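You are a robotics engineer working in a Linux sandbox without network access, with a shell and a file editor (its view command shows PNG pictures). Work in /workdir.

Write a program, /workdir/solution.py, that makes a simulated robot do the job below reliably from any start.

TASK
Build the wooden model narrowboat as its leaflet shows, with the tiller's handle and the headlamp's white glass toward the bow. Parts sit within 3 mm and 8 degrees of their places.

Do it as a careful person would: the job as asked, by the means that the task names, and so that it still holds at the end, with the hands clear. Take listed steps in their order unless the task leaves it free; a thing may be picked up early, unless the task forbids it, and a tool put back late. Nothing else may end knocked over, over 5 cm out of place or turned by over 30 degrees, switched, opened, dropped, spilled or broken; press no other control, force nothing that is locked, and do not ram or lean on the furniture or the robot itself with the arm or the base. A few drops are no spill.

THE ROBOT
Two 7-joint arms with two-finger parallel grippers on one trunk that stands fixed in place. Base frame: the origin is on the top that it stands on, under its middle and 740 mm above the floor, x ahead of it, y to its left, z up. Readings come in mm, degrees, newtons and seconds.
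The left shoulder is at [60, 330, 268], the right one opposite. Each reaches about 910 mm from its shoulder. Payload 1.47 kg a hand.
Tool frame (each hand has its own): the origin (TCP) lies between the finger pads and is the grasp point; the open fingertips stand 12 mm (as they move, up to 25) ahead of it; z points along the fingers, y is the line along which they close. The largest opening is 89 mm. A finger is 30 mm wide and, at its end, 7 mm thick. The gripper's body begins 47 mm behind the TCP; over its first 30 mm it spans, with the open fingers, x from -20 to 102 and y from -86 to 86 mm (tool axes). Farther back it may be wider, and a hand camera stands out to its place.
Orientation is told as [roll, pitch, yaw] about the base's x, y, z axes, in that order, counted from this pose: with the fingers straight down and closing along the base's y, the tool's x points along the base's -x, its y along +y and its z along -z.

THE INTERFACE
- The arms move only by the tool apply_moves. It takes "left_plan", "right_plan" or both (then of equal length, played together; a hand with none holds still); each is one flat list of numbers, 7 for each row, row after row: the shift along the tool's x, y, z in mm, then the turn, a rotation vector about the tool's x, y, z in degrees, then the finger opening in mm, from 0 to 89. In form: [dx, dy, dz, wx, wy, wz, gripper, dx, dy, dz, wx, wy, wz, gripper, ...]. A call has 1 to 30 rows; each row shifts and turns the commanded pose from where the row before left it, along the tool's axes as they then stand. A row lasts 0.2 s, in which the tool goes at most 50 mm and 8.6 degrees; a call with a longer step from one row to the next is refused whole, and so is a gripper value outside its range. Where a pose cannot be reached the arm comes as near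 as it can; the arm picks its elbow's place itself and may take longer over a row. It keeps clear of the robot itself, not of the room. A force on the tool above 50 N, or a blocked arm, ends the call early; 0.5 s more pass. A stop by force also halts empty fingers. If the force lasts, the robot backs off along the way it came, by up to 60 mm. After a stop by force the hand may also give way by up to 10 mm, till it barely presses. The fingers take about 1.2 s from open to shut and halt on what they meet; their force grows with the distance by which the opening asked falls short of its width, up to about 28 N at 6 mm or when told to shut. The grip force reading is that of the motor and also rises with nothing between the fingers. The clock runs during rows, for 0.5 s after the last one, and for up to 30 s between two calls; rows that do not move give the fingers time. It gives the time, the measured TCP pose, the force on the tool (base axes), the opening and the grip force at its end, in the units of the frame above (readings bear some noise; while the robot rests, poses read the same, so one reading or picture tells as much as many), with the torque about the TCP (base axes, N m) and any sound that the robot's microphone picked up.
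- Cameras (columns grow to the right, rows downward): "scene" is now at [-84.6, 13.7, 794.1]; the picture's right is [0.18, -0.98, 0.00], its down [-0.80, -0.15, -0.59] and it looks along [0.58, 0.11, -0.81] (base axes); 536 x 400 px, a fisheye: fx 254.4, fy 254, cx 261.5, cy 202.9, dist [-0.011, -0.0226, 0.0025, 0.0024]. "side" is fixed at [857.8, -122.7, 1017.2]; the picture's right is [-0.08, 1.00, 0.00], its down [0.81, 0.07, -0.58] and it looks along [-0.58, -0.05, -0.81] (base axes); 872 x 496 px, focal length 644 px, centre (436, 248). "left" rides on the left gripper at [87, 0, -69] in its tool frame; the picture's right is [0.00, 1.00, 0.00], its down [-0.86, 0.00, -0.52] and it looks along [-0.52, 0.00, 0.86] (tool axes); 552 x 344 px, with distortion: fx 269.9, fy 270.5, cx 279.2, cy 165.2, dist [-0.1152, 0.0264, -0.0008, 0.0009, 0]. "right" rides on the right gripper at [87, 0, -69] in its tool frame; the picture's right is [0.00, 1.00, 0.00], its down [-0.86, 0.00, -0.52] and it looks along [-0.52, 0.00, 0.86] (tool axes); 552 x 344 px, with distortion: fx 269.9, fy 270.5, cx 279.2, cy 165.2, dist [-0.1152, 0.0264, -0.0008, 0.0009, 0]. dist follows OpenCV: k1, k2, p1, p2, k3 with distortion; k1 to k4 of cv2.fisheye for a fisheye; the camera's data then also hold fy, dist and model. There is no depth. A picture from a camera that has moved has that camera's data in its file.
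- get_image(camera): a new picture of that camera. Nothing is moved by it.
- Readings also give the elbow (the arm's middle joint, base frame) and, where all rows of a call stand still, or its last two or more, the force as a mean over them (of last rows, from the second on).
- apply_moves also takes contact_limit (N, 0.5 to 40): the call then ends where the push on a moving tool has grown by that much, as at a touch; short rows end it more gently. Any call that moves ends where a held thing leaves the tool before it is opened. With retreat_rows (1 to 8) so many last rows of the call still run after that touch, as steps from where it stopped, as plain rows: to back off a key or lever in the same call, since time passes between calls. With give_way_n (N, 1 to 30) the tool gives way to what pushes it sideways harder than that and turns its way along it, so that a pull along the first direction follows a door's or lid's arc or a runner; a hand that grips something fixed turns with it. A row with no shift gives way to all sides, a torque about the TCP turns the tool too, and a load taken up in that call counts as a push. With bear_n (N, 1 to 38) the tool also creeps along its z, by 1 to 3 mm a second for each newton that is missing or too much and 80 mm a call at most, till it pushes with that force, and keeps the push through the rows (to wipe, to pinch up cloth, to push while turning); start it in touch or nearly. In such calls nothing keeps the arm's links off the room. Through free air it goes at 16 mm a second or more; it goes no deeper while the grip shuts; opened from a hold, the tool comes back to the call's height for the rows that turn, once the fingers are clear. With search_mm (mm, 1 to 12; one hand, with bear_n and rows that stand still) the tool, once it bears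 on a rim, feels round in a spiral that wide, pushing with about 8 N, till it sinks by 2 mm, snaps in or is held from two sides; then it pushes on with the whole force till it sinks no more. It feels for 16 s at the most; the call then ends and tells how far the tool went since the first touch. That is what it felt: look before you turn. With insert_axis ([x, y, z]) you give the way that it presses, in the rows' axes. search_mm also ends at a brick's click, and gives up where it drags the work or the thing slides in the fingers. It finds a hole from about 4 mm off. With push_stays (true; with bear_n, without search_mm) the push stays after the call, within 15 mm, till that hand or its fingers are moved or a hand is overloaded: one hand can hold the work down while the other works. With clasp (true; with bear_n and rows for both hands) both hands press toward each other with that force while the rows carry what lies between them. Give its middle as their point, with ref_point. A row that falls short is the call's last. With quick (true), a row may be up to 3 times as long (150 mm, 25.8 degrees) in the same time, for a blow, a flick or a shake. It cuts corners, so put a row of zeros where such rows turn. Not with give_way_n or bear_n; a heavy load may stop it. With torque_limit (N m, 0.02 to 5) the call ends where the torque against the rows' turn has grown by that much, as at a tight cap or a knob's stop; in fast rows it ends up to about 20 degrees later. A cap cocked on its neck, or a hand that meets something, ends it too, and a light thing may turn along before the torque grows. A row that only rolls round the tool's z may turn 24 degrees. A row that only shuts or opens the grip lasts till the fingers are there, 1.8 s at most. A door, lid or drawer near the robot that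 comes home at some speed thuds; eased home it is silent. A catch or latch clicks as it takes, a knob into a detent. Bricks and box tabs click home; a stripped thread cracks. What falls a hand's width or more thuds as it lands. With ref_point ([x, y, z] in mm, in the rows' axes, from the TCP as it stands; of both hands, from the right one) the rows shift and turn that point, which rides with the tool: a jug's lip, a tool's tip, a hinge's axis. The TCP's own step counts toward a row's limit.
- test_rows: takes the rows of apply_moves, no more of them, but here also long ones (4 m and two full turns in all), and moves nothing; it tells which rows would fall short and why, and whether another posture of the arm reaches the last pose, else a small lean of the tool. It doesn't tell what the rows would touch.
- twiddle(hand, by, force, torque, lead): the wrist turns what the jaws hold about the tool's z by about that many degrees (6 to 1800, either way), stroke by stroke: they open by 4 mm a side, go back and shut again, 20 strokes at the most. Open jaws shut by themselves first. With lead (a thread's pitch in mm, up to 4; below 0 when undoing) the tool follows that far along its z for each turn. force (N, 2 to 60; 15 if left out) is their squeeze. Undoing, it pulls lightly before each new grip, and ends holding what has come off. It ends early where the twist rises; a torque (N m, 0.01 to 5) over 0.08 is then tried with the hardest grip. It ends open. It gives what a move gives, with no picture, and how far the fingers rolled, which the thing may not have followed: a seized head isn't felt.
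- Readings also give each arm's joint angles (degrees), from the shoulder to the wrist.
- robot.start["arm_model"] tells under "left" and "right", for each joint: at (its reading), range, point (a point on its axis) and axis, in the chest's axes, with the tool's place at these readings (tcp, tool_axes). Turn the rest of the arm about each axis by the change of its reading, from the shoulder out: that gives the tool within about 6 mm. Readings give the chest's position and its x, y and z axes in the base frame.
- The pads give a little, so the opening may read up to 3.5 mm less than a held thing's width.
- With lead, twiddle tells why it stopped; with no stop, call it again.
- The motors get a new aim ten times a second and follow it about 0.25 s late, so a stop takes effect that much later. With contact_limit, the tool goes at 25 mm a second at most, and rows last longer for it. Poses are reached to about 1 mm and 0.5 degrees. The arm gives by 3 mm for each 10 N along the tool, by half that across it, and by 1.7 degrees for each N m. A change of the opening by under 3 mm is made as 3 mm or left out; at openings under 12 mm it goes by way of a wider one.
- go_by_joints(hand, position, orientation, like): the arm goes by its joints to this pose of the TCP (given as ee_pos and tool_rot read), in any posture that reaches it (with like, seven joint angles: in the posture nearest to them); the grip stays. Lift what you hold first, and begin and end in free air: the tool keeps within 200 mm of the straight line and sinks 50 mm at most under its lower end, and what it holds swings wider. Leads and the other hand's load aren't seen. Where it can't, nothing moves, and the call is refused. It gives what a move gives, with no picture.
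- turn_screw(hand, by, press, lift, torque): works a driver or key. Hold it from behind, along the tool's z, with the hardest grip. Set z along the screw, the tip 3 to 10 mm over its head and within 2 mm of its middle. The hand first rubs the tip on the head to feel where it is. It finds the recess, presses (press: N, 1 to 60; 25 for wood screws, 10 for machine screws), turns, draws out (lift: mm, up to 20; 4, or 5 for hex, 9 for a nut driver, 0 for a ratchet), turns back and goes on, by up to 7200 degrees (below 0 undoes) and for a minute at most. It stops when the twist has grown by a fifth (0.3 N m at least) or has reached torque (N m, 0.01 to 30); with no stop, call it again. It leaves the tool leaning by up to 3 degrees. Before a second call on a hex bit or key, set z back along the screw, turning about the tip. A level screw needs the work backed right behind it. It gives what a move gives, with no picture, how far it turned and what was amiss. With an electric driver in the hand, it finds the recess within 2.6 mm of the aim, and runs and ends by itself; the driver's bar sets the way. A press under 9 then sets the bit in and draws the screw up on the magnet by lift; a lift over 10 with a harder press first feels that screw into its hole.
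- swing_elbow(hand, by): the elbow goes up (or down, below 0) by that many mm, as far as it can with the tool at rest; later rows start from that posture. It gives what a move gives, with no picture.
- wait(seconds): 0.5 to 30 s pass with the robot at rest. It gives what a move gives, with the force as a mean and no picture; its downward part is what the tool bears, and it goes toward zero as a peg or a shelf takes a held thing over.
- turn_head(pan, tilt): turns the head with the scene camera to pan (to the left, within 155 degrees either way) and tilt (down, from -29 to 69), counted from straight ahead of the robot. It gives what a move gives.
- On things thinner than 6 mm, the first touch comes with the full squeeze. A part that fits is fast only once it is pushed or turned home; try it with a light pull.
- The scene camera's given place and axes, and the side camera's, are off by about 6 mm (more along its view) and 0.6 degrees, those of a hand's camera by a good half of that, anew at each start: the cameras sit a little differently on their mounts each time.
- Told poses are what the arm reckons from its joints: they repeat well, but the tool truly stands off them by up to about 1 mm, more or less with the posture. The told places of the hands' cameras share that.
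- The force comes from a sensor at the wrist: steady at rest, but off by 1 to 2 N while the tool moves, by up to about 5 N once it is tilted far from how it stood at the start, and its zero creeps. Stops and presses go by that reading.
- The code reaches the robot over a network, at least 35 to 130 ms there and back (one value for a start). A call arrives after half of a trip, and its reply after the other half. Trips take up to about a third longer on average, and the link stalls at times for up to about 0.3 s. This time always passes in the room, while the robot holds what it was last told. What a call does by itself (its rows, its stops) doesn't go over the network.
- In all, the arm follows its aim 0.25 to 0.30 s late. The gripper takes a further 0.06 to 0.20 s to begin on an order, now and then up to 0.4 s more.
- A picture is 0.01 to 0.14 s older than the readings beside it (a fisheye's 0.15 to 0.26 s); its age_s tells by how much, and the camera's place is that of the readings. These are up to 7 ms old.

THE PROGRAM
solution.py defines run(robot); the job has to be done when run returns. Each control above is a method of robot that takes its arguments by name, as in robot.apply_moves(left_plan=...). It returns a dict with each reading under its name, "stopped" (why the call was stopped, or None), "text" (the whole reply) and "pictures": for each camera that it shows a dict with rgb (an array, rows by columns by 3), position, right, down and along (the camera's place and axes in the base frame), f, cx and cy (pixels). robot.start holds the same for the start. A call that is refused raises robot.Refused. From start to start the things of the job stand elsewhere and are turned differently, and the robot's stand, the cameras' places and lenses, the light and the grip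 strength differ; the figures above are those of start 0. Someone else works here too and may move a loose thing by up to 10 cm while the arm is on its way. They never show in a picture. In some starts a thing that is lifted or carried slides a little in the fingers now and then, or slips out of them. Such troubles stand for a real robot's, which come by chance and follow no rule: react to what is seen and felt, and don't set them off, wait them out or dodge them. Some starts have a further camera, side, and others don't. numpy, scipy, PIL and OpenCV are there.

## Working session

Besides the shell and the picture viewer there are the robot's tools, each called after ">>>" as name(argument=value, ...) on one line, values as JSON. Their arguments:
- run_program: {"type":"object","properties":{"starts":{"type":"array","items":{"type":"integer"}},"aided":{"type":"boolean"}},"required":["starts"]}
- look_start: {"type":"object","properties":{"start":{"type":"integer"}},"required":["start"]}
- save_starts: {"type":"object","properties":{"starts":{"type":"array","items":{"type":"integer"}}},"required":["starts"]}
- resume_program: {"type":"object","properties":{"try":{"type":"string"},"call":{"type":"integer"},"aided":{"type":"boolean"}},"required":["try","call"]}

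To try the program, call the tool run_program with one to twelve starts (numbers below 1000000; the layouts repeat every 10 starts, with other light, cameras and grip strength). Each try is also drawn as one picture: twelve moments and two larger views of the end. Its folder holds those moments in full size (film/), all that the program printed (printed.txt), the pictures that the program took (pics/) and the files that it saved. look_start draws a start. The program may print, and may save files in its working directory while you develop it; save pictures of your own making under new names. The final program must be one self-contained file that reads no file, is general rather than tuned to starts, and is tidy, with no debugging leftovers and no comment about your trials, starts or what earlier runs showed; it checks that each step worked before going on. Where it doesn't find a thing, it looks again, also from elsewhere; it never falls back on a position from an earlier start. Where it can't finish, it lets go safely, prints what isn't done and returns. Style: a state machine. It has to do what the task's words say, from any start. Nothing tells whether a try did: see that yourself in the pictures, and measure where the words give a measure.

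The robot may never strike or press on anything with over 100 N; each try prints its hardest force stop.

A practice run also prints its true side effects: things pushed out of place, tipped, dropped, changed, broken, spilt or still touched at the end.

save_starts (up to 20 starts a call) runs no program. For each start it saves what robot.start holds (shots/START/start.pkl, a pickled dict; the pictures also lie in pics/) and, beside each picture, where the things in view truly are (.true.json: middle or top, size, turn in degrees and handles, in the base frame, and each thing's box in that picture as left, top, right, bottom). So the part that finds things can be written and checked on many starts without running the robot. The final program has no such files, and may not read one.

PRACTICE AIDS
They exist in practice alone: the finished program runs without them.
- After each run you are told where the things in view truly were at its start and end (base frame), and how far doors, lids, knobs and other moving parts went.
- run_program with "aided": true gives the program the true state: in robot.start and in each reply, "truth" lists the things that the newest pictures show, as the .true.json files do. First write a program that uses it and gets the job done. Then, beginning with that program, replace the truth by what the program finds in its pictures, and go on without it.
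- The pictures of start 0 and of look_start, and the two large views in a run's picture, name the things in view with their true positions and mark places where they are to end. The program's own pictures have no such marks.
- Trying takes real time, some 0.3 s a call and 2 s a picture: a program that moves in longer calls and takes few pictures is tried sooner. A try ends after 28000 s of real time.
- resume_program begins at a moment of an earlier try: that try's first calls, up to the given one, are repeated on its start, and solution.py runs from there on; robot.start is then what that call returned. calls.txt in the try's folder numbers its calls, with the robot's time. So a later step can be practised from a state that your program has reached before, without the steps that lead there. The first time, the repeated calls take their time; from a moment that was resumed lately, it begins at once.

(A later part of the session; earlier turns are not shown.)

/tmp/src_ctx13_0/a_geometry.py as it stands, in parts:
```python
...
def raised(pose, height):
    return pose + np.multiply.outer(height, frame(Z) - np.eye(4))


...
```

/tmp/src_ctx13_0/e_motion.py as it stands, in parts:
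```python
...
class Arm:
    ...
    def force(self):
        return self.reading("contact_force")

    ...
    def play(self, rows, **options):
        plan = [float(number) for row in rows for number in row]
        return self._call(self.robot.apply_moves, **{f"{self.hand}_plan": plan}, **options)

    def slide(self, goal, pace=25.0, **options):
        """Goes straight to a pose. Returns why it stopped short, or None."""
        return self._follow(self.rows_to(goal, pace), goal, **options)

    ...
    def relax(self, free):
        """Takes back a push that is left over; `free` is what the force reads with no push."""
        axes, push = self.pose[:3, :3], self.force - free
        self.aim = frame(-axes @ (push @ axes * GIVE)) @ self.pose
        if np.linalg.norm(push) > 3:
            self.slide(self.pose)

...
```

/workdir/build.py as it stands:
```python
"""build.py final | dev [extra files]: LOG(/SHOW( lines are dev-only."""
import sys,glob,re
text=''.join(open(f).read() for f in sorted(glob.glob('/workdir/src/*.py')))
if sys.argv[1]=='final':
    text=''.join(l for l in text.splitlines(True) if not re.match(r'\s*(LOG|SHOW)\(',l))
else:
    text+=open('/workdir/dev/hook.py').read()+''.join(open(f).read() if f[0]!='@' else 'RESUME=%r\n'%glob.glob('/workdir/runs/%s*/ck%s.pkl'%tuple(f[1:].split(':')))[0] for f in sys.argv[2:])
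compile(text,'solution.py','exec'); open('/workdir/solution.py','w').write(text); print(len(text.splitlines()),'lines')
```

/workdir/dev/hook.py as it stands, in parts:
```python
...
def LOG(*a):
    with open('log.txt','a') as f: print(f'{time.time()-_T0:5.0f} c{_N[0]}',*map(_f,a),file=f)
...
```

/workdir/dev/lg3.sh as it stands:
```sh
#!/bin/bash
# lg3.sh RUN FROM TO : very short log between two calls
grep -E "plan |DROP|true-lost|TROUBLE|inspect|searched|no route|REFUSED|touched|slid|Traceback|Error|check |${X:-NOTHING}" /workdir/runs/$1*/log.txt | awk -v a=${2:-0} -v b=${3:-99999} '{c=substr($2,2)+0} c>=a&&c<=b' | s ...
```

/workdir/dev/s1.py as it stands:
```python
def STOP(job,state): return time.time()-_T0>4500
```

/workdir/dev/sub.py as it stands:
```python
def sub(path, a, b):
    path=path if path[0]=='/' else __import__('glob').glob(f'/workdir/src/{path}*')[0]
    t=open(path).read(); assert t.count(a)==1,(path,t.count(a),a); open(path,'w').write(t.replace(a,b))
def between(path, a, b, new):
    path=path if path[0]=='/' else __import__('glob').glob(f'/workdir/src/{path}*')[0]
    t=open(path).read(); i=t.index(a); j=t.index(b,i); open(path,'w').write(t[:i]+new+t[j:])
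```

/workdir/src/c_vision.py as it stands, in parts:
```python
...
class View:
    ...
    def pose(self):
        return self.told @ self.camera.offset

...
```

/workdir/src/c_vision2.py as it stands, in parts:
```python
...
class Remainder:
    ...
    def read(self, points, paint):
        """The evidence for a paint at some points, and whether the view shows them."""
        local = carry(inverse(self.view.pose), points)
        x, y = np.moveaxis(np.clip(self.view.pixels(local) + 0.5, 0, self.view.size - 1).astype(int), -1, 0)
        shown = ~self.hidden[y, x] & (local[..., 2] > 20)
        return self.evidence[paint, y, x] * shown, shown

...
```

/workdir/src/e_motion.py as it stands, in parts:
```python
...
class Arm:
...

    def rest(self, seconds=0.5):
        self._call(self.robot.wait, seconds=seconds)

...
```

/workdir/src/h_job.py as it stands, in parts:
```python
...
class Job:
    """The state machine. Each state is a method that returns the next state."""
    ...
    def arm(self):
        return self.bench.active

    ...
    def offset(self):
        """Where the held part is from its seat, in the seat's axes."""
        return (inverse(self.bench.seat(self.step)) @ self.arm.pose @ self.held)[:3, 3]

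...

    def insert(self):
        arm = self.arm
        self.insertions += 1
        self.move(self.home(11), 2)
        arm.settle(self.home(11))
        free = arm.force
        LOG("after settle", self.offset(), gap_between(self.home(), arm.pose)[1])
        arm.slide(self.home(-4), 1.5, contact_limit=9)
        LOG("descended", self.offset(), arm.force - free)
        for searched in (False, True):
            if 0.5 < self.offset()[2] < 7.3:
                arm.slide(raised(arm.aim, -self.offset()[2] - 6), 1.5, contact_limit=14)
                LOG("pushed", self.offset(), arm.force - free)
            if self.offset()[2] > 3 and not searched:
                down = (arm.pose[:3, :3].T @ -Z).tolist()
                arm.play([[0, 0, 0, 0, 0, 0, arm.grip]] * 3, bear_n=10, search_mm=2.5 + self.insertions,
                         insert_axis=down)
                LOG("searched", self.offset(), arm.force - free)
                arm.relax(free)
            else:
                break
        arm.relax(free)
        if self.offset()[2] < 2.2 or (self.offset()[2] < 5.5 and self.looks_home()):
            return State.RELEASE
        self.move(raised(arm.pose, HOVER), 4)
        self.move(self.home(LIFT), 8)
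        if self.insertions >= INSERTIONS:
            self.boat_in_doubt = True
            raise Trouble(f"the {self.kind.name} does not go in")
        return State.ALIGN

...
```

```bash
cd /workdir && grep -h -B3 -A1 "searched" runs/03[3-9]*/log.txt | cut -c1-130 | grep -E "settle|descended|pushed|searched" | head -90
```

```text
 1874 c976 descended [-0.13 -0.01 9.86] [0.10 0.40 1.50]
 1877 c977 searched [0.32 3.10 1.89] [0.50 0.30 1.30]
 1261 c716 descended [-0.58 0.27 8.04] [-0.10 -0.10 0.80]
 1269 c717 searched [2.59 -2.73 -3.29] [0.30 -0.30 1.60]
  682 c288 descended [0.31 0.42 7.79] [-1.00 0.80 0.60]
  684 c289 searched [-0.82 -0.73 0.08] [-0.60 0.40 1.20]
  728 c323 descended [0.77 0.07 7.73] [-0.20 0.30 0.30]
  732 c324 searched [-0.66 -1.04 -0.16] [1.60 -0.30 -0.30]
 1430 c763 descended [-0.62 -0.32 7.51] [-0.80 0.70 0.30]
 1433 c764 searched [-0.85 -1.56 0.61] [-0.50 -0.20 0.80]
  183 c281 pushed [0.82 0.74 6.22] [-0.30 1.30 2.00]
  186 c282 searched [1.05 -0.18 -2.01] [0.10 1.80 2.40]
  366 c586 descended [0.71 -0.46 8.45] [-0.90 -0.40 -0.40]
  367 c587 searched [1.43 -1.17 2.61] [-0.10 0.00 1.40]
  389 c620 descended [0.61 -0.30 8.72] [-0.10 -1.00 0.70]
  391 c621 searched [1.54 0.01 1.22] [0.20 -0.10 0.50]
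 1005 c665 pushed [0.09 0.55 4.75] [-0.30 0.20 0.70]
 1009 c666 searched [1.85 -1.04 -2.96] [-0.80 -0.30 0.90]
 1421 c953 descended [0.36 0.78 7.73] [0.70 -0.40 -0.10]
 1424 c954 searched [0.96 1.17 1.07] [-0.20 -0.20 0.70]
 1464 c723 descended [-1.08 -0.04 9.88] [-0.40 -0.30 1.00]
 1467 c724 searched [0.74 0.49 0.79] [-0.40 0.90 0.60]
 1255 c836 pushed [0.51 -0.23 6.60] [-0.10 0.00 0.80]
 1257 c837 searched [-0.41 -0.95 -0.40] [0.80 -0.30 0.90]
 1345 c836 descended [-0.25 0.36 8.60] [-0.10 -0.40 0.90]
 1348 c837 searched [-0.17 -0.09 1.58] [-0.10 -0.30 0.60]
 1699 c1088 descended [-0.67 1.00 7.43] [0.20 0.20 1.10]
 1702 c1089 searched [-1.09 1.32 0.65] [0.00 0.50 0.90]
  887 c573 pushed [0.24 0.66 3.53] [-0.10 -0.70 0.50]
  893 c574 searched [4.36 -0.03 -2.06] [-0.90 0.40 1.10]
 1100 c726 descended [-0.25 0.73 11.13] [0.20 -0.20 -2.70]
 1116 c727 searched [1.20 0.25 3.98] [1.20 -1.60 5.50]
 1118 c729 pushed [0.37 3.41 1.06] [3.40 -2.40 15.00]
 1262 c895 pushed [-0.27 0.83 5.28] [-0.30 0.60 0.60]
 1269 c896 searched [-3.63 -1.15 -3.79] [0.60 -0.40 1.20]
  796 c486 pushed [0.62 0.25 5.09] [-0.60 0.00 0.20]
  803 c487 searched [0.72 -2.25 -0.62] [2.30 0.20 0.70]
  613 c312 descended [-0.20 0.87 7.68] [-0.60 0.60 0.50]
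  615 c313 searched [-1.57 -0.03 -0.82] [-0.80 0.50 1.10]
  935 c610 descended [-0.27 -0.51 9.81] [0.30 -0.50 0.60]
  940 c611 searched [0.74 3.31 0.83] [1.10 0.50 0.90]
  473 c223 pushed [-0.17 -0.29 6.86] [-0.40 -0.80 1.20]
  474 c224 searched [-0.08 -0.11 0.36] [-0.10 -0.70 1.20]
  612 c314 pushed [0.38 -0.49 5.60] [-0.40 0.30 -0.60]
  619 c315 searched [-5.68 -5.77 -0.51] [-12.00 1.00 11.80]
  572 c254 pushed [0.22 -0.76 5.65] [-0.50 0.30 0.20]
  579 c255 searched [-5.07 -8.15 -2.09] [-3.30 -1.90 10.80]
  636 c312 pushed [0.76 0.31 6.73] [-0.50 -0.50 1.00]
  638 c313 searched [0.42 0.19 -0.67] [0.70 0.70 0.00]
  677 c344 pushed [0.84 0.58 6.97] [-0.20 0.70 1.10]
  681 c345 searched [-1.81 0.38 -0.83] [-0.10 -0.50 1.10]
 1030 c668 pushed [-0.03 0.17 6.16] [0.10 -0.10 -0.10]
 1037 c669 searched [-0.80 -2.88 0.20] [2.40 0.70 0.50]
  904 c613 pushed [0.03 0.06 5.07] [-0.60 0.50 0.80]
  907 c614 searched [-0.86 -0.27 -1.45] [-0.20 -0.10 1.50]
 1047 c718 descended [-0.52 0.85 7.40] [-0.20 -0.20 0.60]
 1050 c719 searched [2.16 1.65 -2.51] [0.40 0.20 0.80]
  781 c440 pushed [-0.10 0.96 5.25] [0.40 -0.30 0.70]
  784 c441 searched [0.30 0.02 -2.12] [0.60 -1.00 0.80]
 1136 c698 pushed [0.20 0.15 4.85] [-0.20 -0.10 0.90]
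 1144 c699 searched [0.99 6.30 -4.52] [0.30 0.40 1.40]
  671 c341 pushed [0.51 1.20 6.61] [0.20 -0.10 1.00]
  675 c342 searched [-0.05 -2.14 -1.20] [0.00 0.30 1.00]
```

```bash
cd /workdir && awk '{c=substr($2,2)+0} c>=245&&c<=262' runs/039_start250/log.txt | cut -c1-170; sed -n 250,260p runs/039_start250/calls.txt | cut -c1-260; ls runs/039_start250/ck25* runs/038_start249/ck31*; cat dev/s5.py
```

```text
  561 c246 held 0.95 [-0.04 0.44 -0.11] [-0.09 0.44 0.14] 
  561 c246   shown o013
  562 c246 boat 0.87 388 <210.77 -70.05 0.27 | 0.03 0.17 -77.22>
  562 c246   shown o014
  567 c250 held 0.93 [0.02 0.44 -0.12] [-0.06 0.52 0.15] 
  567 c250   shown o015
  567 c250 boat 0.88 491 <210.70 -70.09 0.22 | -0.08 0.28 -77.21>
  567 c250   shown o016
  567 c250 == INSERT blue cabin t=478
  569 c252 after settle [-0.34 -0.19 11.25] 0.16
  570 c253   stopped apply_moves stopped in row 7 (left hand): the force on the tool changed by as much as was asked; the commanded pose now lies on the row's line, as fa
  570 c253 descended [0.36 -0.59 6.65] [-0.80 0.40 0.70]
  572 c254   stopped apply_moves stopped in row 7 (left hand): the force on the tool changed by as much as was asked; the commanded pose now lies on the row's line, as fa
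  572 c254 pushed [0.22 -0.76 5.65] [-0.50 0.30 0.20]
  579 c255   text left joints allow a turn about the tool's z of: [160.0, -180.0] / the left tool went since the first touch: [-8.6, 4.0, -1.1]
  579 c255 searched [-5.07 -8.15 -2.09] [-3.30 -1.90 10.80]
  580 c257 == RELEASE blue cabin t=495
  581 c259 == CHECK blue cabin t=498
  583 c261 boat 0.53 223 <209.46 -66.02 1.07 | 0.08 -0.07 -76.73>
  583 c261   shown o017
  583 c261 examine blue cabin 1 0.93 (2.40 0.36)
  583 c261   shown o018
250 478.1 s get_image
251 479.9 s apply_moves
252 480.6 s apply_moves
253 482.6 s apply_moves
254 484.5 s apply_moves
255 493.1 s apply_moves
256 493.9 s apply_moves
257 494.7 s apply_moves
258 496.3 s apply_moves
259 498.3 s apply_moves
260 499.4 s wait
runs/038_start249/ck310.pkl
runs/039_start250/ck250.pkl
def STOP(job,state): job.__dict__.setdefault('boat_in_doubt',False); return time.time()-_T0>4500 or len(job.bench.seated)>=3
```

```bash
cd /workdir && cp -r src dev/src_v2 && python - <<'EOF'
exec(open('/workdir/dev/sub.py').read())
sub('e_motion','''    def rest(self, seconds=0.5):''','''    def bear_down(self, force, **options):
        """Presses straight down with a steady force."""
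        down = self.pose[:3, :3].T @ -Z
        self.play([[0, 0, 0, 0, 0, 0, self.grip]] * 6, bear_n=force, insert_axis=down.tolist(), **options)

    def rest(self, seconds=0.5):''')
between('h_job','''        for searched in (False, True):''','''        if self.offset()[2] < 2.2 or''','''        self.push_home()
        for options in ({}, {"search_mm": 2.5 + self.insertions}):
            if self.offset()[2] > 3:
                arm.bear_down(10, **options)
                LOG("searched" if options else "bore", self.offset(), arm.force - free)
                arm.relax(free)
                self.push_home()
        arm.relax(free)
''')
sub('h_job','''    def insert(self):''','''    def push_home(self):
        """Gives the held part a firm push, if it has begun to go in."""
        if 0.5 < self.offset()[2] < 7.3:
            self.arm.slide(raised(self.arm.aim, -self.offset()[2] - 6), 1.5, contact_limit=14)
            LOG("pushed", self.offset())

    def insert(self):''')
EOF
sed -n '/def push_home/,/def set_down/p' src/h_job.py; python build.py dev dev/s5.py @039_start250:250
```

```text
    def push_home(self):
        """Gives the held part a firm push, if it has begun to go in."""
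        if 0.5 < self.offset()[2] < 7.3:
            self.arm.slide(raised(self.arm.aim, -self.offset()[2] - 6), 1.5, contact_limit=14)
            LOG("pushed", self.offset())

    def insert(self):
        arm = self.arm
        self.insertions += 1
        self.move(self.home(11), 2)
        arm.settle(self.home(11))
        free = arm.force
        LOG("after settle", self.offset(), gap_between(self.home(), arm.pose)[1])
        arm.slide(self.home(-4), 1.5, contact_limit=9)
        LOG("descended", self.offset(), arm.force - free)
        self.push_home()
        for options in ({}, {"search_mm": 2.5 + self.insertions}):
            if self.offset()[2] > 3:
                arm.bear_down(10, **options)
                LOG("searched" if options else "bore", self.offset(), arm.force - free)
                arm.relax(free)
                self.push_home()
        arm.relax(free)
        if self.offset()[2] < 2.2 or (self.offset()[2] < 5.5 and self.looks_home()):
            return State.RELEASE
        self.move(raised(arm.pose, HOVER), 4)
        self.move(self.home(LIFT), 8)
        if self.insertions >= INSERTIONS:
            self.boat_in_doubt = True
            raise Trouble(f"the {self.kind.name} does not go in")
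        return State.ALIGN

    def set_down(self):
2849 lines
```

>>> resume_program(try="039_start250", call=250)

```text
start 250: the program ran to its end; ended at 565 s after 53 calls; force stops 0; side effects: none; picture: runs/040_start250/film.png
truly, at the start (base frame, mm): model hull middle [210.0, -70.0, 26.0], turned -77.0 degrees; red cabin middle [381.0, 282.0, 21.0], turned 128.0 degrees; blue cabin middle [366.0, 375.0, 17.0], turned -8.0 degrees; green cabin middle [193.0, 228.0, 21.0], turned 97.0 degrees; cabin roof middle [368.0, -77.0, 21.0], turned -82.0 degrees; model chimney middle [424.0, -538.0, 7.0], turned 30.0 degrees; model water can middle [137.0, -500.0, 10.0], turned 63.0 degrees; mushroom vent middle [375.0, -241.0, 12.0], turned -156.0 degrees; mushroom vent middle [515.0, -353.0, 12.0], turned 147.0 degrees; model life ring middle [177.0, -457.0, 5.0], turned 163.0 degrees; model tiller middle [381.0, -346.0, 6.0], turned 152.0 degrees; bow board middle [257.0, -500.0, 32.0], turned -91.0 degrees; model headlamp middle [171.0, -315.0, 18.0], turned -96.0 degrees; model boat leaflet middle [535.0, -63.0, 133.0], turned -91.0 degrees; roof rest middle [368.0, -77.0, 6.0], turned -82.0 degrees; peg board middle [294.0, -423.0, 8.0], turned -91.0 degrees
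truly, at the end (base frame, mm): model hull middle [210.0, -70.0, 26.0], turned -77.0 degrees; red cabin middle [187.0, 32.0, 63.0], turned 103.0 degrees; blue cabin middle [201.0, -27.0, 59.0], turned -78.0 degrees; green cabin middle [220.0, -110.0, 63.0], turned 103.0 degrees; cabin roof middle [368.0, -77.0, 21.0], turned -82.0 degrees; model chimney middle [424.0, -538.0, 7.0], turned 30.0 degrees; model water can middle [137.0, -500.0, 10.0], turned 63.0 degrees; mushroom vent middle [375.0, -241.0, 12.0], turned -156.0 degrees; mushroom vent middle [515.0, -353.0, 12.0], turned 147.0 degrees; model life ring middle [177.0, -457.0, 5.0], turned 163.0 degrees; model tiller middle [381.0, -346.0, 6.0], turned 152.0 degrees; bow board middle [257.0, -500.0, 32.0], turned -91.0 degrees; model headlamp middle [171.0, -315.0, 18.0], turned -96.0 degrees; roof rest middle [368.0, -77.0, 6.0], turned -82.0 degrees; model boat leaflet middle [535.0, -63.0, 133.0], turned -91.0 degrees; peg board middle [294.0, -423.0, 8.0], turned -91.0 degrees
```

```bash
cd /workdir && grep -E "settle|descended|pushed|bore|searched|text|check |stopped" runs/040_start250/log.txt | cut -c1-330
```

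```text
  135 c251 after settle [-0.09 -0.26 11.15] 0.17
  136 c252   stopped apply_moves stopped in row 7 (left hand): the force on the tool changed by as much as was asked; the commanded pose now lies on the row's line, as far along as the tool got
  136 c252 descended [-0.12 -0.47 5.55] [-0.80 0.40 0.00]
  138 c253 pushed [0.20 -0.50 -0.55]
  141 c258 check [0.00 0.16 -0.28] (0.38 0.67)
  169 c297 after settle [0.13 0.34 11.06] 0.29
  170 c298   stopped apply_moves stopped in row 11 (right hand): the force on the tool changed by as much as was asked; the commanded pose now lies on the row's line, as far along as the tool got
  170 c298 descended [-0.35 -0.10 1.15] [-0.40 0.20 0.10]
  171 c299   stopped apply_moves stopped in row 5 (right hand): the force on the tool changed by as much as was asked; the commanded pose now lies on the row's line, as far along as the tool got
  171 c299 pushed [-0.24 -0.23 0.54]
  173 c303 check [-0.74 -0.53 0.31] (0.96 1.02)
```

```bash
cd /workdir && cat > dev/s6.py <<'EOF'
def STOP(job,state): job.__dict__.setdefault('boat_in_doubt',False); return time.time()-_T0>4500 or len(job.bench.seated)>=2
_push=Job.push_home; _n=[0]
def _skip(self):
    _n[0]+=1
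    if _n[0]>1: _push(self)
Job.push_home=_skip
EOF
python build.py dev dev/s6.py @039_start250:250
```

```text
2854 lines
```

>>> resume_program(try="039_start250", call=250)

```text
start 250: the program ran to its end; ended at 489 s after 9 calls; force stops 0; side effects: none; picture: runs/041_start250/film.png
truly, at the start (base frame, mm): model hull middle [210.0, -70.0, 26.0], turned -77.0 degrees; red cabin middle [381.0, 282.0, 21.0], turned 128.0 degrees; blue cabin middle [366.0, 375.0, 17.0], turned -8.0 degrees; green cabin middle [193.0, 228.0, 21.0], turned 97.0 degrees; cabin roof middle [368.0, -77.0, 21.0], turned -82.0 degrees; model chimney middle [424.0, -538.0, 7.0], turned 30.0 degrees; model water can middle [137.0, -500.0, 10.0], turned 63.0 degrees; mushroom vent middle [375.0, -241.0, 12.0], turned -156.0 degrees; mushroom vent middle [515.0, -353.0, 12.0], turned 147.0 degrees; model life ring middle [177.0, -457.0, 5.0], turned 163.0 degrees; model tiller middle [381.0, -346.0, 6.0], turned 152.0 degrees; bow board middle [257.0, -500.0, 32.0], turned -91.0 degrees; model headlamp middle [171.0, -315.0, 18.0], turned -96.0 degrees; model boat leaflet middle [535.0, -63.0, 133.0], turned -91.0 degrees; roof rest middle [368.0, -77.0, 6.0], turned -82.0 degrees; peg board middle [294.0, -423.0, 8.0], turned -91.0 degrees
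truly, at the end (base frame, mm): model hull middle [210.0, -70.0, 26.0], turned -77.0 degrees; red cabin middle [187.0, 32.0, 63.0], turned 103.0 degrees; blue cabin middle [201.0, -27.0, 59.0], turned -77.0 degrees; green cabin middle [193.0, 228.0, 21.0], turned 97.0 degrees; cabin roof middle [368.0, -77.0, 21.0], turned -82.0 degrees; model chimney middle [424.0, -538.0, 7.0], turned 30.0 degrees; model water can middle [137.0, -500.0, 10.0], turned 63.0 degrees; mushroom vent middle [375.0, -241.0, 12.0], turned -156.0 degrees; mushroom vent middle [515.0, -353.0, 12.0], turned 147.0 degrees; model life ring middle [177.0, -457.0, 5.0], turned 163.0 degrees; model tiller middle [381.0, -346.0, 6.0], turned 152.0 degrees; bow board middle [257.0, -500.0, 32.0], turned -91.0 degrees; model headlamp middle [171.0, -315.0, 18.0], turned -96.0 degrees; roof rest middle [368.0, -77.0, 6.0], turned -82.0 degrees; model boat leaflet middle [535.0, -63.0, 133.0], turned -91.0 degrees; peg board middle [294.0, -423.0, 8.0], turned -91.0 degrees
```

```bash
cd /workdir && grep -E "settle|descended|pushed|bore|searched|text|check |stopped|REFUSED|TROUBLE" runs/041_start250/log.txt | cut -c1-330
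```

```text
    1 c252 after settle [0.78 0.69 10.95] 0.16
    2 c253   stopped apply_moves stopped in row 7 (left hand): the force on the tool changed by as much as was asked; the commanded pose now lies on the row's line, as far along as the tool got
    2 c253 descended [0.22 -0.76 6.45] [-0.80 0.50 0.90]
    4 c254   text left joints allow a turn about the tool's z of: [160.0, -180.0]
    4 c254 bore [0.40 -0.50 -0.45] [-4.70 6.20 11.60]
    7 c259 check [-0.30 0.22 -0.63] (0.81 0.53)
```

```bash
cd /workdir && python build.py dev dev/s1.py
```

```text
2848 lines
```

>>> run_program(starts=[260,261,262,263,264,265,266,267,268,269])

```text
start 260: the program ran to its end; ended at 1299 s after 734 calls; force stops 0; side effects: none; picture: runs/042_start260/film.png
truly, at the start (base frame, mm): model hull middle [210.0, -70.0, 26.0], turned -77.0 degrees; red cabin middle [381.0, 282.0, 21.0], turned 128.0 degrees; blue cabin middle [366.0, 375.0, 17.0], turned -8.0 degrees; green cabin middle [193.0, 228.0, 21.0], turned 97.0 degrees; cabin roof middle [368.0, -77.0, 21.0], turned -82.0 degrees; model chimney middle [424.0, -538.0, 7.0], turned 30.0 degrees; model water can middle [137.0, -500.0, 10.0], turned 63.0 degrees; mushroom vent middle [375.0, -241.0, 12.0], turned -156.0 degrees; mushroom vent middle [515.0, -353.0, 12.0], turned 147.0 degrees; model life ring middle [177.0, -457.0, 5.0], turned 163.0 degrees; model tiller middle [381.0, -346.0, 6.0], turned 152.0 degrees; bow board middle [257.0, -500.0, 32.0], turned -91.0 degrees; model headlamp middle [171.0, -315.0, 18.0], turned -96.0 degrees; model boat leaflet middle [535.0, -63.0, 133.0], turned -91.0 degrees; roof rest middle [368.0, -77.0, 6.0], turned -82.0 degrees;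 black relay middle [620.0, -370.0, 26.0], turned 0.0 degrees
truly, at the end (base frame, mm): model hull middle [210.0, -70.0, 26.0], turned -77.0 degrees; red cabin middle [187.0, 33.0, 63.0], turned 103.0 degrees; blue cabin middle [201.0, -27.0, 59.0], turned -77.0 degrees; green cabin middle [219.0, -110.0, 63.0], turned 102.0 degrees; cabin roof middle [206.0, -50.0, 85.0], turned -77.0 degrees; model chimney middle [181.0, 55.0, 98.0], turned -23.0 degrees; model water can middle [193.0, 4.0, 93.0], turned -5.0 degrees; mushroom vent middle [202.0, -35.0, 88.0], turned -113.0 degrees; mushroom vent middle [229.0, -149.0, 88.0], turned -138.0 degrees; model life ring middle [212.0, -76.0, 89.0], turned -140.0 degrees; model tiller middle [174.0, 88.0, 63.0], turned -77.0 degrees; bow board middle [238.0, -192.0, 58.0], turned 103.0 degrees; model headlamp middle [246.0, -228.0, 51.0], turned -77.0 degrees
The narrowboat is built.

start 261: the program ran to its end; ended at 1457 s after 802 calls; force stops 0; side effects: none; picture: runs/042_start261/film.png
truly, at the start (base frame, mm): model hull middle [205.0, 80.0, 26.0], turned -90.0 degrees; red cabin middle [408.0, 454.0, 21.0], turned -66.0 degrees; blue cabin middle [282.0, 543.0, 17.0], turned -70.0 degrees; green cabin middle [229.0, 377.0, 21.0], turned -15.0 degrees; cabin roof middle [322.0, 109.0, 21.0], turned 87.0 degrees; model chimney middle [97.0, -151.0, 7.0], turned 116.0 degrees; model water can middle [322.0, -56.0, 10.0], turned -78.0 degrees; mushroom vent middle [372.0, -215.0, 12.0], turned -169.0 degrees; mushroom vent middle [58.0, -229.0, 12.0], turned -53.0 degrees; model life ring middle [330.0, -410.0, 5.0], turned 158.0 degrees; model tiller middle [367.0,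 -281.0, 6.0], turned 168.0 degrees; bow board middle [207.0, -379.0, 32.0], turned -92.0 degrees; model headlamp middle [110.0, -41.0, 18.0], turned 164.0 degrees; model boat leaflet middle [489.0, 127.0, 133.0], turned -92.0 degrees; roof rest middle [331.0, 66.0, 6.0], turned -90.0 degrees; black relay middle [570.0, -220.0, 26.0], turned 0.0 degrees
truly, at the end (base frame, mm): model hull middle [205.0, 80.0, 26.0], turned -90.0 degrees; red cabin middle [205.0, 186.0, 63.0], turned 90.0 degrees; blue cabin middle [205.0, 124.0, 59.0], turned -90.0 degrees; green cabin middle [205.0, 39.0, 63.0], turned -90.0 degrees; cabin roof middle [205.0, 101.0, 85.0], turned -90.0 degrees; model chimney middle [206.0, 208.0, 98.0], turned 70.0 degrees; model water can middle [205.0, 156.0, 93.0], turned 166.0 degrees; mushroom vent middle [205.0, 116.0, 88.0], turned -119.0 degrees; mushroom vent middle [205.0, -1.0, 88.0], turned -101.0 degrees; model life ring middle [205.0, 73.0, 89.0], turned 17.0 degrees; model tiller middle [205.0, 242.0, 63.0], turned -90.0 degrees; bow board middle [205.0, -45.0, 58.0], turned 90.0 degrees; model headlamp middle [205.0, -82.0, 51.0], turned -90.0 degrees
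The narrowboat is built.

start 262: the program ran to its end; ended at 1337 s after 763 calls; force stops 0; side effects: none; picture: runs/042_start262/film.png
truly, at the start (base frame, mm): model hull middle [264.0, -89.0, 26.0], turned -91.0 degrees; red cabin middle [445.0, 209.0, 21.0], turned -177.0 degrees; blue cabin middle [117.0, -11.0, 17.0], turned -24.0 degrees; green cabin middle [212.0, 222.0, 21.0], turned -92.0 degrees; cabin roof middle [376.0, -31.0, 21.0], turned -86.0 degrees; model chimney middle [104.0, -197.0, 7.0], turned -145.0 degrees; model water can middle [345.0, -296.0, 10.0], turned -167.0 degrees; mushroom vent middle [159.0, -467.0, 12.0], turned -51.0 degrees; mushroom vent middle [174.0, -398.0, 12.0], turned 112.0 degrees; model life ring middle [420.0, -318.0, 5.0], turned -89.0 degrees; model tiller middle [265.0, -587.0, 6.0], turned 173.0 degrees; bow board middle [255.0, -503.0, 32.0], turned -90.0 degrees; model headlamp middle [123.0, -568.0, 18.0], turned 8.0 degrees; model boat leaflet middle [543.0, -50.0, 133.0], turned -91.0 degrees; roof rest middle [376.0, -31.0, 6.0], turned -86.0 degrees
truly, at the end (base frame, mm): model hull middle [264.0, -89.0, 26.0], turned -91.0 degrees; red cabin middle [266.0, 16.0, 63.0], turned 89.0 degrees; blue cabin middle [264.0, -45.0, 59.0], turned -90.0 degrees; green cabin middle [264.0, -130.0, 63.0], turned -90.0 degrees; cabin roof middle [265.0, -69.0, 85.0], turned -91.0 degrees; model chimney middle [265.0, 38.0, 98.0], turned 53.0 degrees; model water can middle [265.0, -14.0, 93.0], turned -144.0 degrees; mushroom vent middle [264.0, -171.0, 88.0], turned 33.0 degrees; mushroom vent middle [265.0, -54.0, 88.0], turned 65.0 degrees; model life ring middle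 [265.0, -97.0, 89.0], turned -33.0 degrees; model tiller middle [266.0, 73.0, 63.0], turned -90.0 degrees; bow board middle [263.0, -214.0, 58.0], turned 89.0 degrees; model headlamp middle [263.0, -251.0, 51.0], turned -91.0 degrees
The narrowboat is built.

start 263: the program ran to its end; ended at 1315 s after 763 calls; force stops 0; side effects: none; picture: runs/042_start263/film.png
truly, at the start (base frame, mm): model hull middle [245.0, 16.0, 26.0], turned -90.0 degrees; red cabin middle [104.0, 174.0, 21.0], turned -101.0 degrees; blue cabin middle [394.0, 355.0, 17.0], turned 5.0 degrees; green cabin middle [518.0, 343.0, 21.0], turned -83.0 degrees; cabin roof middle [357.0, 16.0, 21.0], turned -85.0 degrees; model chimney middle [126.0, 91.0, 7.0], turned -35.0 degrees; model water can middle [459.0, -222.0, 10.0], turned -149.0 degrees; mushroom vent middle [421.0, -265.0, 12.0], turned -6.0 degrees; mushroom vent middle [388.0, -147.0, 12.0], turned 55.0 degrees; model life ring middle [182.0, -284.0, 5.0], turned -169.0 degrees; model tiller middle [348.0, -187.0, 6.0], turned -154.0 degrees; bow board middle [255.0, -403.0, 32.0], turned -90.0 degrees; model boat leaflet middle [526.0, 38.0, 133.0], turned -92.0 degrees; roof rest middle [357.0, 16.0, 6.0], turned -85.0 degrees; peg board middle [290.0, -325.0, 8.0], turned -90.0 degrees; black relay middle [620.0, -270.0, 26.0], turned 0.0 degrees
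truly, at the end (base frame, mm): model hull middle [243.0, 16.0, 26.0], turned -90.0 degrees; red cabin middle [243.0, 122.0, 63.0], turned 90.0 degrees; blue cabin middle [244.0, 60.0, 59.0], turned -90.0 degrees; green cabin middle [243.0, -25.0, 63.0], turned 90.0 degrees; cabin roof middle [243.0, 37.0, 85.0], turned -90.0 degrees; model chimney middle [243.0, 145.0, 98.0], turned 54.0 degrees; model water can middle [243.0, 93.0, 93.0], turned -38.0 degrees; mushroom vent middle [242.0, -65.0, 88.0], turned 66.0 degrees; mushroom vent middle [243.0, 52.0, 88.0], turned 97.0 degrees; model life ring middle [243.0, 9.0, 89.0], turned -158.0 degrees; model tiller middle [243.0, 178.0, 63.0], turned -90.0 degrees; bow board middle [243.0, -109.0, 58.0], turned -90.0 degrees; model headlamp middle [244.0, -146.0, 51.0], turned -89.0 degrees
The narrowboat is built.

start 264: the program ran to its end; ended at 1272 s after 739 calls; force stops 0; side effects: none; picture: runs/042_start264/film.png
truly, at the start (base frame, mm): model hull middle [256.0, 29.0, 26.0], turned -90.0 degrees; red cabin middle [481.0, 340.0, 21.0], turned 77.0 degrees; blue cabin middle [283.0, 466.0, 17.0], turned 102.0 degrees; green cabin middle [253.0, 339.0, 21.0], turned 158.0 degrees; cabin roof middle [389.0, 68.0, 21.0], turned -86.0 degrees; model chimney middle [99.0, -64.0, 7.0], turned 63.0 degrees; model water can middle [408.0, -383.0, 10.0], turned -41.0 degrees; mushroom vent middle [135.0, -9.0, 12.0], turned -157.0 degrees; mushroom vent middle [387.0, -144.0, 12.0], turned 20.0 degrees; model life ring middle [310.0, -328.0, 5.0], turned 50.0 degrees; model tiller middle [460.0, -235.0, 6.0], turned 176.0 degrees; model headlamp middle [382.0, -215.0, 18.0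], turned -153.0 degrees; model boat leaflet middle [547.0, 44.0, 133.0], turned -90.0 degrees; roof rest middle [389.0, 68.0, 6.0], turned -86.0 degrees; peg board middle [214.0, -348.0, 8.0], turned -104.0 degrees; black relay middle [620.0, -270.0, 26.0], turned 0.0 degrees
truly, at the end (base frame, mm): model hull middle [256.0, 29.0, 26.0], turned -90.0 degrees; red cabin middle [257.0, 135.0, 63.0], turned 90.0 degrees; blue cabin middle [257.0, 73.0, 59.0], turned 90.0 degrees; green cabin middle [256.0, -12.0, 63.0], turned 90.0 degrees; cabin roof middle [257.0, 50.0, 85.0], turned -90.0 degrees; model chimney middle [257.0, 157.0, 98.0], turned 54.0 degrees; model water can middle [257.0, 105.0, 93.0], turned -33.0 degrees; mushroom vent middle [257.0, 65.0, 88.0], turned 163.0 degrees; mushroom vent middle [256.0, -52.0, 88.0], turned 88.0 degrees; model life ring middle [256.0, 22.0, 89.0], turned 82.0 degrees; model tiller middle [256.0, 191.0, 63.0], turned -90.0 degrees; bow board middle [256.0, -95.0, 58.0], turned -90.0 degrees; model headlamp middle [256.0, -133.0, 51.0], turned -90.0 degrees
The narrowboat is built.

start 265: the program ran to its end; ended at 1378 s after 772 calls; force stops 0; side effects: none; picture: runs/042_start265/film.png
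truly, at the start (base frame, mm): model hull middle [245.0, 113.0, 26.0], turned -93.0 degrees; red cabin middle [405.0, 516.0, 21.0], turned 45.0 degrees; blue cabin middle [354.0, 367.0, 17.0], turned -3.0 degrees; green cabin middle [204.0, 464.0, 21.0], turned -147.0 degrees; cabin roof middle [379.0, 137.0, 21.0], turned -87.0 degrees; model chimney middle [438.0, -181.0, 7.0], turned -54.0 degrees; model water can middle [84.0, -128.0, 10.0], turned 81.0 degrees; mushroom vent middle [24.0, 81.0, 12.0], turned -145.0 degrees; mushroom vent middle [497.0, -288.0, 12.0], turned 9.0 degrees; model life ring middle [241.0, -182.0, 21.0], turned -177.0 degrees; model tiller middle [522.0, -153.0, 6.0], turned 47.0 degrees; bow board middle [255.0, -303.0, 32.0], turned -90.0 degrees; model headlamp middle [384.0, -52.0, 18.0], turned -93.0 degrees; model boat leaflet middle [528.0, 140.0, 133.0], turned -89.0 degrees; peg board middle [290.0, -225.0, 8.0], turned -90.0 degrees; roof rest middle [379.0, 137.0, 6.0], turned -87.0 degrees
truly, at the end (base frame, mm): model hull middle [245.0, 113.0, 26.0], turned -93.0 degrees; red cabin middle [252.0, 218.0, 63.0], turned 87.0 degrees; blue cabin middle [248.0, 157.0, 59.0], turned -93.0 degrees; green cabin middle [244.0, 72.0, 63.0], turned 87.0 degrees; cabin roof middle [247.0, 134.0, 85.0], turned -93.0 degrees; model chimney middle [254.0, 241.0, 98.0], turned 64.0 degrees; model water can middle [251.0, 189.0, 93.0], turned -116.0 degrees; mushroom vent middle [241.0, 32.0, 88.0], turned -177.0 degrees; mushroom vent middle [248.0, 149.0, 88.0], turned 112.0 degrees; model life ring middle [245.0, 106.0, 89.0], turned -141.0 degrees; model tiller middle [254.0, 275.0, 63.0], turned -93.0 degrees; bow board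 middle [239.0, -12.0, 58.0], turned -93.0 degrees; model headlamp middle [236.0, -49.0, 51.0], turned -93.0 degrees
Setback in GRASP: the right hand was stopped as it rose: stopped in row 5 (right hand): the held thing left the tool; the commanded pose is now the measured one
Setback in RELEASE: a move of the right hand ended early: it fell short
The narrowboat is built.

start 266: the program ran to its end; ended at 1218 s after 694 calls; force stops 0; side effects: none; picture: runs/042_start266/film.png
truly, at the start (base frame, mm): model hull middle [255.0, -70.0, 26.0], turned -90.0 degrees; red cabin middle [124.0, 88.0, 21.0], turned -46.0 degrees; blue cabin middle [224.0, 403.0, 17.0], turned -101.0 degrees; green cabin middle [275.0, 256.0, 21.0], turned -36.0 degrees; cabin roof middle [369.0, -33.0, 21.0], turned -92.0 degrees; model chimney middle [411.0, -426.0, 7.0], turned 66.0 degrees; model water can middle [523.0, -311.0, 10.0], turned -152.0 degrees; mushroom vent middle [477.0, -459.0, 12.0], turned -146.0 degrees; mushroom vent middle [45.0, -476.0, 12.0], turned 81.0 degrees; model life ring middle [367.0, -444.0, 15.0], turned 85.0 degrees; model tiller middle [403.0, -288.0, 6.0], turned 81.0 degrees; bow board middle [255.0, -503.0, 32.0], turned -90.0 degrees; model headlamp middle [172.0, -461.0, 18.0], turned -152.0 degrees; model boat leaflet middle [531.0, -22.0, 133.0], turned -90.0 degrees; peg board middle [290.0, -425.0, 8.0], turned -90.0 degrees; roof rest middle [369.0, -33.0, 6.0], turned -92.0 degrees
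truly, at the end (base frame, mm): model hull middle [255.0, -70.0, 26.0], turned -90.0 degrees; red cabin middle [255.0, 35.0, 63.0], turned -90.0 degrees; blue cabin middle [255.0, -26.0, 59.0], turned 90.0 degrees; green cabin middle [255.0, -111.0, 63.0], turned -90.0 degrees; cabin roof middle [256.0, -50.0, 85.0], turned -90.0 degrees; model chimney middle [256.0, 58.0, 98.0], turned 173.0 degrees; model water can middle [256.0, 6.0, 93.0], turned -36.0 degrees; mushroom vent middle [256.0, -34.0, 88.0], turned -79.0 degrees; mushroom vent middle [256.0, -151.0, 88.0], turned -177.0 degrees; model life ring middle [256.0, -76.0, 89.0], turned -146.0 degrees; model tiller middle [254.0, 91.0, 63.0], turned -90.0 degrees; bow board middle [255.0, -195.0, 58.0], turned 90.0 degrees; model headlamp middle [255.0, -232.0, 51.0], turned -90.0 degrees
The narrowboat is built.

start 267: the program ran to its end; ended at 1705 s after 961 calls; force stops 0; side effects: none; picture: runs/042_start267/film.png
truly, at the start (base frame, mm): model hull middle [224.0, 27.0, 26.0], turned -93.0 degrees; red cabin middle [462.0, 328.0, 21.0], turned -78.0 degrees; blue cabin middle [465.0, 478.0, 17.0], turned -59.0 degrees; green cabin middle [207.0, 373.0, 21.0], turned 109.0 degrees; cabin roof middle [367.0, 62.0, 21.0], turned -92.0 degrees; model chimney middle [403.0, -146.0, 7.0], turned -126.0 degrees; model water can middle [296.0, -140.0, 10.0], turned 101.0 degrees; mushroom vent middle [494.0, -330.0, 12.0], turned 108.0 degrees; mushroom vent middle [87.0, -160.0, 12.0], turned -63.0 degrees; model life ring middle [396.0, -466.0, 5.0], turned -127.0 degrees; model tiller middle [390.0, -258.0, 6.0], turned 129.0 degrees; bow board middle [229.0,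 -441.0, 32.0], turned -86.0 degrees; model headlamp middle [475.0, -215.0, 18.0], turned 39.0 degrees; model boat leaflet middle [534.0, 34.0, 133.0], turned -92.0 degrees; peg board middle [259.0, -360.0, 8.0], turned -86.0 degrees; black relay middle [620.0, -270.0, 26.0], turned 0.0 degrees
truly, at the end (base frame, mm): model hull middle [224.0, 27.0, 26.0], turned -93.0 degrees; red cabin middle [231.0, 132.0, 63.0], turned -93.0 degrees; blue cabin middle [227.0, 71.0, 59.0], turned -93.0 degrees; green cabin middle [221.0, -14.0, 63.0], turned 87.0 degrees; cabin roof middle [226.0, 47.0, 85.0], turned -94.0 degrees; model chimney middle [233.0, 154.0, 98.0], turned 50.0 degrees; model water can middle [230.0, 102.0, 93.0], turned -117.0 degrees; mushroom vent middle [220.0, -54.0, 88.0], turned 175.0 degrees; mushroom vent middle [227.0, 63.0, 88.0], turned -33.0 degrees; model life ring middle [224.0, 19.0, 89.0], turned -44.0 degrees; model tiller middle [233.0, 188.0, 63.0], turned -94.0 degrees; bow board middle [217.0, -98.0, 58.0], turned 87.0 degrees; model headlamp middle [215.0, -136.0, 51.0], turned -93.0 degrees
Setback in CARRY: the right arm was stopped on its way: stopped (right hand): the held thing left the tool; the commanded pose is now the measured one
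Setback in GRASP: the left hand was stopped as it rose: stopped in row 5 (left hand): the held thing left the tool; the commanded pose is now the measured one
Setback in GRASP: the right hand was stopped as it rose: stopped in row 5 (right hand): the held thing left the tool; the commanded pose is now the measured one
The narrowboat is built.

start 268: the program ran to its end; ended at 1949 s after 1030 calls; force stops 0; side effects: none; picture: runs/042_start268/film.png
truly, at the start (base frame, mm): model hull middle [269.0, 189.0, 26.0], turned -89.0 degrees; red cabin middle [63.0, 129.0, 21.0], turned -58.0 degrees; blue cabin middle [343.0, 479.0, 17.0], turned 27.0 degrees; green cabin middle [136.0, 507.0, 21.0], turned 78.0 degrees; cabin roof middle [372.0, 137.0, 21.0], turned -89.0 degrees; model chimney middle [546.0, -305.0, 7.0], turned -52.0 degrees; model water can middle [488.0, -176.0, 10.0], turned 137.0 degrees; mushroom vent middle [406.0, -153.0, 12.0], turned 50.0 degrees; mushroom vent middle [161.0, -283.0, 12.0], turned 82.0 degrees; model life ring middle [184.0, -230.0, 5.0], turned -154.0 degrees; model tiller middle [227.0, -44.0, 6.0], turned -113.0 degrees; bow board middle [257.0, -287.0, 32.0], turned -92.0 degrees; model headlamp middle [88.0, -234.0, 18.0], turned 120.0 degrees; black relay middle [620.0, -170.0, 26.0], turned 0.0 degrees; large orange fuse middle [674.0, -115.0, 23.0], turned -90.0 degrees; large blue fuse middle [674.0, -155.0, 23.0], turned -90.0 degrees
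truly, at the end (base frame, mm): model hull middle [269.0, 189.0, 26.0], turned -89.0 degrees; red cabin middle [268.0, 294.0, 63.0], turned -90.0 degrees; blue cabin middle [268.0, 233.0, 59.0], turned -89.0 degrees; green cabin middle [269.0, 148.0, 63.0], turned -89.0 degrees; cabin roof middle [269.0, 209.0, 85.0], turned -90.0 degrees; model chimney middle [268.0, 317.0, 98.0], turned -57.0 degrees; model water can middle [268.0, 265.0, 93.0], turned -53.0 degrees; mushroom vent middle [270.0, 224.0, 92.0], turned 126.0 degrees; mushroom vent middle [268.0, 108.0, 88.0], turned 24.0 degrees; model life ring middle [269.0, 182.0, 89.0], turned -135.0 degrees; model tiller middle [267.0, 351.0, 63.0], turned -89.0 degrees; bow board middle [270.0, 64.0, 58.0], turned -89.0 degrees; model headlamp middle [270.0, 27.0, 51.0], turned -89.0 degrees
Setback in GRASP: the fingers did not shut squarely on the vent
Not done: vent

start 269: the program ran to its end; ended at 1362 s after 735 calls; force stops 0; side effects: none; picture: runs/042_start269/film.png
truly, at the start (base frame, mm): model hull middle [205.0, -20.0, 26.0], turned -90.0 degrees; red cabin middle [246.0, 258.0, 21.0], turned -45.0 degrees; blue cabin middle [76.0, 204.0, 17.0], turned 38.0 degrees; green cabin middle [382.0, 304.0, 21.0], turned -46.0 degrees; cabin roof middle [330.0, -19.0, 21.0], turned -92.0 degrees; model chimney middle [106.0, -80.0, 7.0], turned 135.0 degrees; model water can middle [351.0, -330.0, 10.0], turned -108.0 degrees; mushroom vent middle [384.0, -478.0, 12.0], turned -173.0 degrees; mushroom vent middle [322.0, -267.0, 12.0], turned -142.0 degrees; model life ring middle [289.0, -181.0, 5.0], turned 108.0 degrees; model tiller middle [105.0, -217.0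, 6.0], turned 85.0 degrees; bow board middle [179.0, -446.0, 32.0], turned -87.0 degrees; model headlamp middle [376.0, -380.0, 18.0], turned 88.0 degrees; model boat leaflet middle [483.0, -7.0, 133.0], turned -88.0 degrees; grey relay middle [570.0, -410.0, 26.0], turned 0.0 degrees; black relay middle [570.0, -320.0, 26.0], turned 0.0 degrees
truly, at the end (base frame, mm): model hull middle [205.0, -20.0, 26.0], turned -90.0 degrees; red cabin middle [205.0, 85.0, 63.0], turned -90.0 degrees; blue cabin middle [205.0, 24.0, 59.0], turned 90.0 degrees; green cabin middle [205.0, -62.0, 63.0], turned -90.0 degrees; cabin roof middle [204.0, 0.0, 85.0], turned -90.0 degrees; model chimney middle [205.0, 107.0, 98.0], turned -108.0 degrees; model water can middle [205.0, 55.0, 93.0], turned -35.0 degrees; mushroom vent middle [205.0, -101.0, 88.0], turned -83.0 degrees; mushroom vent middle [205.0, 16.0, 88.0], turned -147.0 degrees; model life ring middle [204.0, -27.0, 89.0], turned 141.0 degrees; model tiller middle [205.0, 141.0, 63.0], turned -90.0 degrees; bow board middle [205.0, -145.0, 58.0], turned 90.0 degrees; model headlamp middle [205.0, -182.0, 51.0], turned -90.0 degrees
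The narrowboat is built.
```

```bash
cd /workdir && grep -n "vent" runs/042_start268/log.txt | grep -E "== (PLAN|INSERT|CHECK|SEARCH)" | wc -l; W=150 X="descended|pushed|bore|shut|looks|examine" dev/lg3.sh 042_start268 520 1030 | head -120
```

```text
24
c523 plan vent@[269 227 87]t9m0.0 right 53 seat 20 15 24
c532 shut 23 20 [0.1 1.0 0.5]
c532 TROUBLE fingers did not shut squarely on vent
c551 inspect [268 220 97] vent 3 vent@[270 224 92]t58m0.7
c551 plan vent@[160 -282 11]t3m0.9 left 773 detour 20 45 45
c572 shut 20 20 [-0.3 0.2 1.3]
c592 examine vent 1 0.8 (0.8 0.7)
c592 check [524 189 -79] (563 0.5)
c592 plan vent@[464 -298 12]t1m0.0 right 741 detour 20 0.0 0.0
c613 shut 20 20 [0.1 0.9 0.1]
c627 examine vent 1 0.9 (0.7 3.1)
c627 check [405 207 -79] (461 2.7)
c627 plan vent@[480 -179 11]t3m0.0 right 739 detour 20 0.0 0.0
c637 shut 19 20 [0.4 1.3 0.1]
c659 examine vent 1 0.9 (1.1 1.7)
c659 check [176 -135 -77] (235 1.6)
c659 plan vent@[135 45 11]t2m0.0 left 745 detour 20 0.0 0.0
c679 shut 20 20 [0.3 -0.1 1.0]
c691 examine vent 1 0.9 (0.1 0.8)
c691 check [342 -151 -77] (382 0.6)
c691 plan vent@[120 -120 12]t1m0.0 left 742 detour 20 0.0 0.0
c700 shut 19 20 [0.3 0.1 0.9]
c715 examine vent 1 0.9 (0.6 3.1)
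c715 check [391 207 -79] (449 3.1)
c715 plan vent@[480 -165 11]t3m0.0 left 739 detour 20 0.0 0.0
c725 shut 19 20 [0.4 -0.1 0.7]
c741 examine vent 1 0.9 (0.6 0.9)
c741 check [176 -135 -77] (235 1.1)
c741 plan vent@[135 45 11]t1m0.0 left 753 detour 20 0.0 0.0
c750 shut 19 20 [0.1 -0.3 1.1]
c762 examine vent 1 0.9 (0.9 1.0)
c762 check [341 -153 -77] (382 0.9)
c762 plan vent@[119 -120 12]t1m0.0 left 758 detour 20 0.0 0.0
c771 shut 19 20 [0.0 0.0 1.1]
c789 examine vent 1 0.9 (0.7 0.8)
c789 check [391 206 -78] (449 0.7)
c789 plan vent@[479 -165 12]t1m0.0 left 39 seat 20 0.0 0.3
c800 shut 19 20 [0.3 0.1 1.2]
c816 descended [0.7 0.9 -0.3] [-1.7 2.1 7.7]
c821 examine vent 1 0.9 (1.2 1.5)
c821 check [-0.0 -0.7 -1.3] (1.5 1.6)
c821 plan ring@[184 -229 5.0]t2m0.7 left 74 seat 33 15 15
c831 shut 32 33 [-0.2 -0.1 1.1]
c850 descended [-0.2 -0.0 -0.8] [-0.1 0.0 0.8]
c854 examine ring 1 0.9 (0.5 1.5)
c854 check [-0.2 0.1 -0.6] (0.7 1.5)
c854 plan tiller@[226 -44 7.0]t90m0.7 right 164 detour 12 45 45
c872 shut 13 12 [0.7 2.2 -0.5]
c889 examine tiller 1 0.8 (1.1 3.5)
c889 check [680 208 -39] (681 113)
c889 plan tiller@[465 -298 4.8]t87m0.0 left 87 seat 12 60 29
c909 shut 12 12 [-0.2 0.2 1.0]
c931 held 0.2 [1.4 0.3 2.4] [0.2 0.2 -0.1] slid
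c938 descended [0.3 1.3 1.4] [2.4 -0.7 1.1]
c939 pushed [0.3 1.3 1.3]
c943 examine tiller 1 0.6 (0.7 0.6)
c943 check [-0.2 1.0 1.4] (1.6 0.9)
c943 plan bow board@[258 -286 32]t2m0.7 left 31 seat 51 0.0 0.0
c955 shut 52 51 [0.3 0.2 1.2]
c969 descended [-0.1 0.0 0.4] [-0.1 -0.1 0.8]
c973 examine bow board 1 0.9 (0.3 1.1)
c973 check [-0.4 0.0 -0.8] (0.8 1.3)
c973 plan headlamp@[86 -232 18]t1m0.6 left 88 seat 15 30 29
c982 shut 16 15 [0.0 -0.1 1.1]
c999 descended [1.4 -0.4 -0.0] [-1.5 -1.5 7.9]
c1004 examine headlamp 1 0.4 (1.3 3.0)
c1004 check [-0.8 -0.5 -0.2] (0.7 3.1)
c1015 examine chimney 3 0.6 (1.7 0.5)
c1015 examine can 3 0.6 (1.6 0.5)
c1015 examine tiller 3 0.6 (0.7 0.8)
c1025 examine vent 3 0.9 (0.8 1.7)
c1025 examine ring 3 0.9 (0.7 0.1)
c1025 examine bow board 3 0.7 (0.8 1.3)
c1025 examine headlamp 3 0.8 (1.1 1.7)
```

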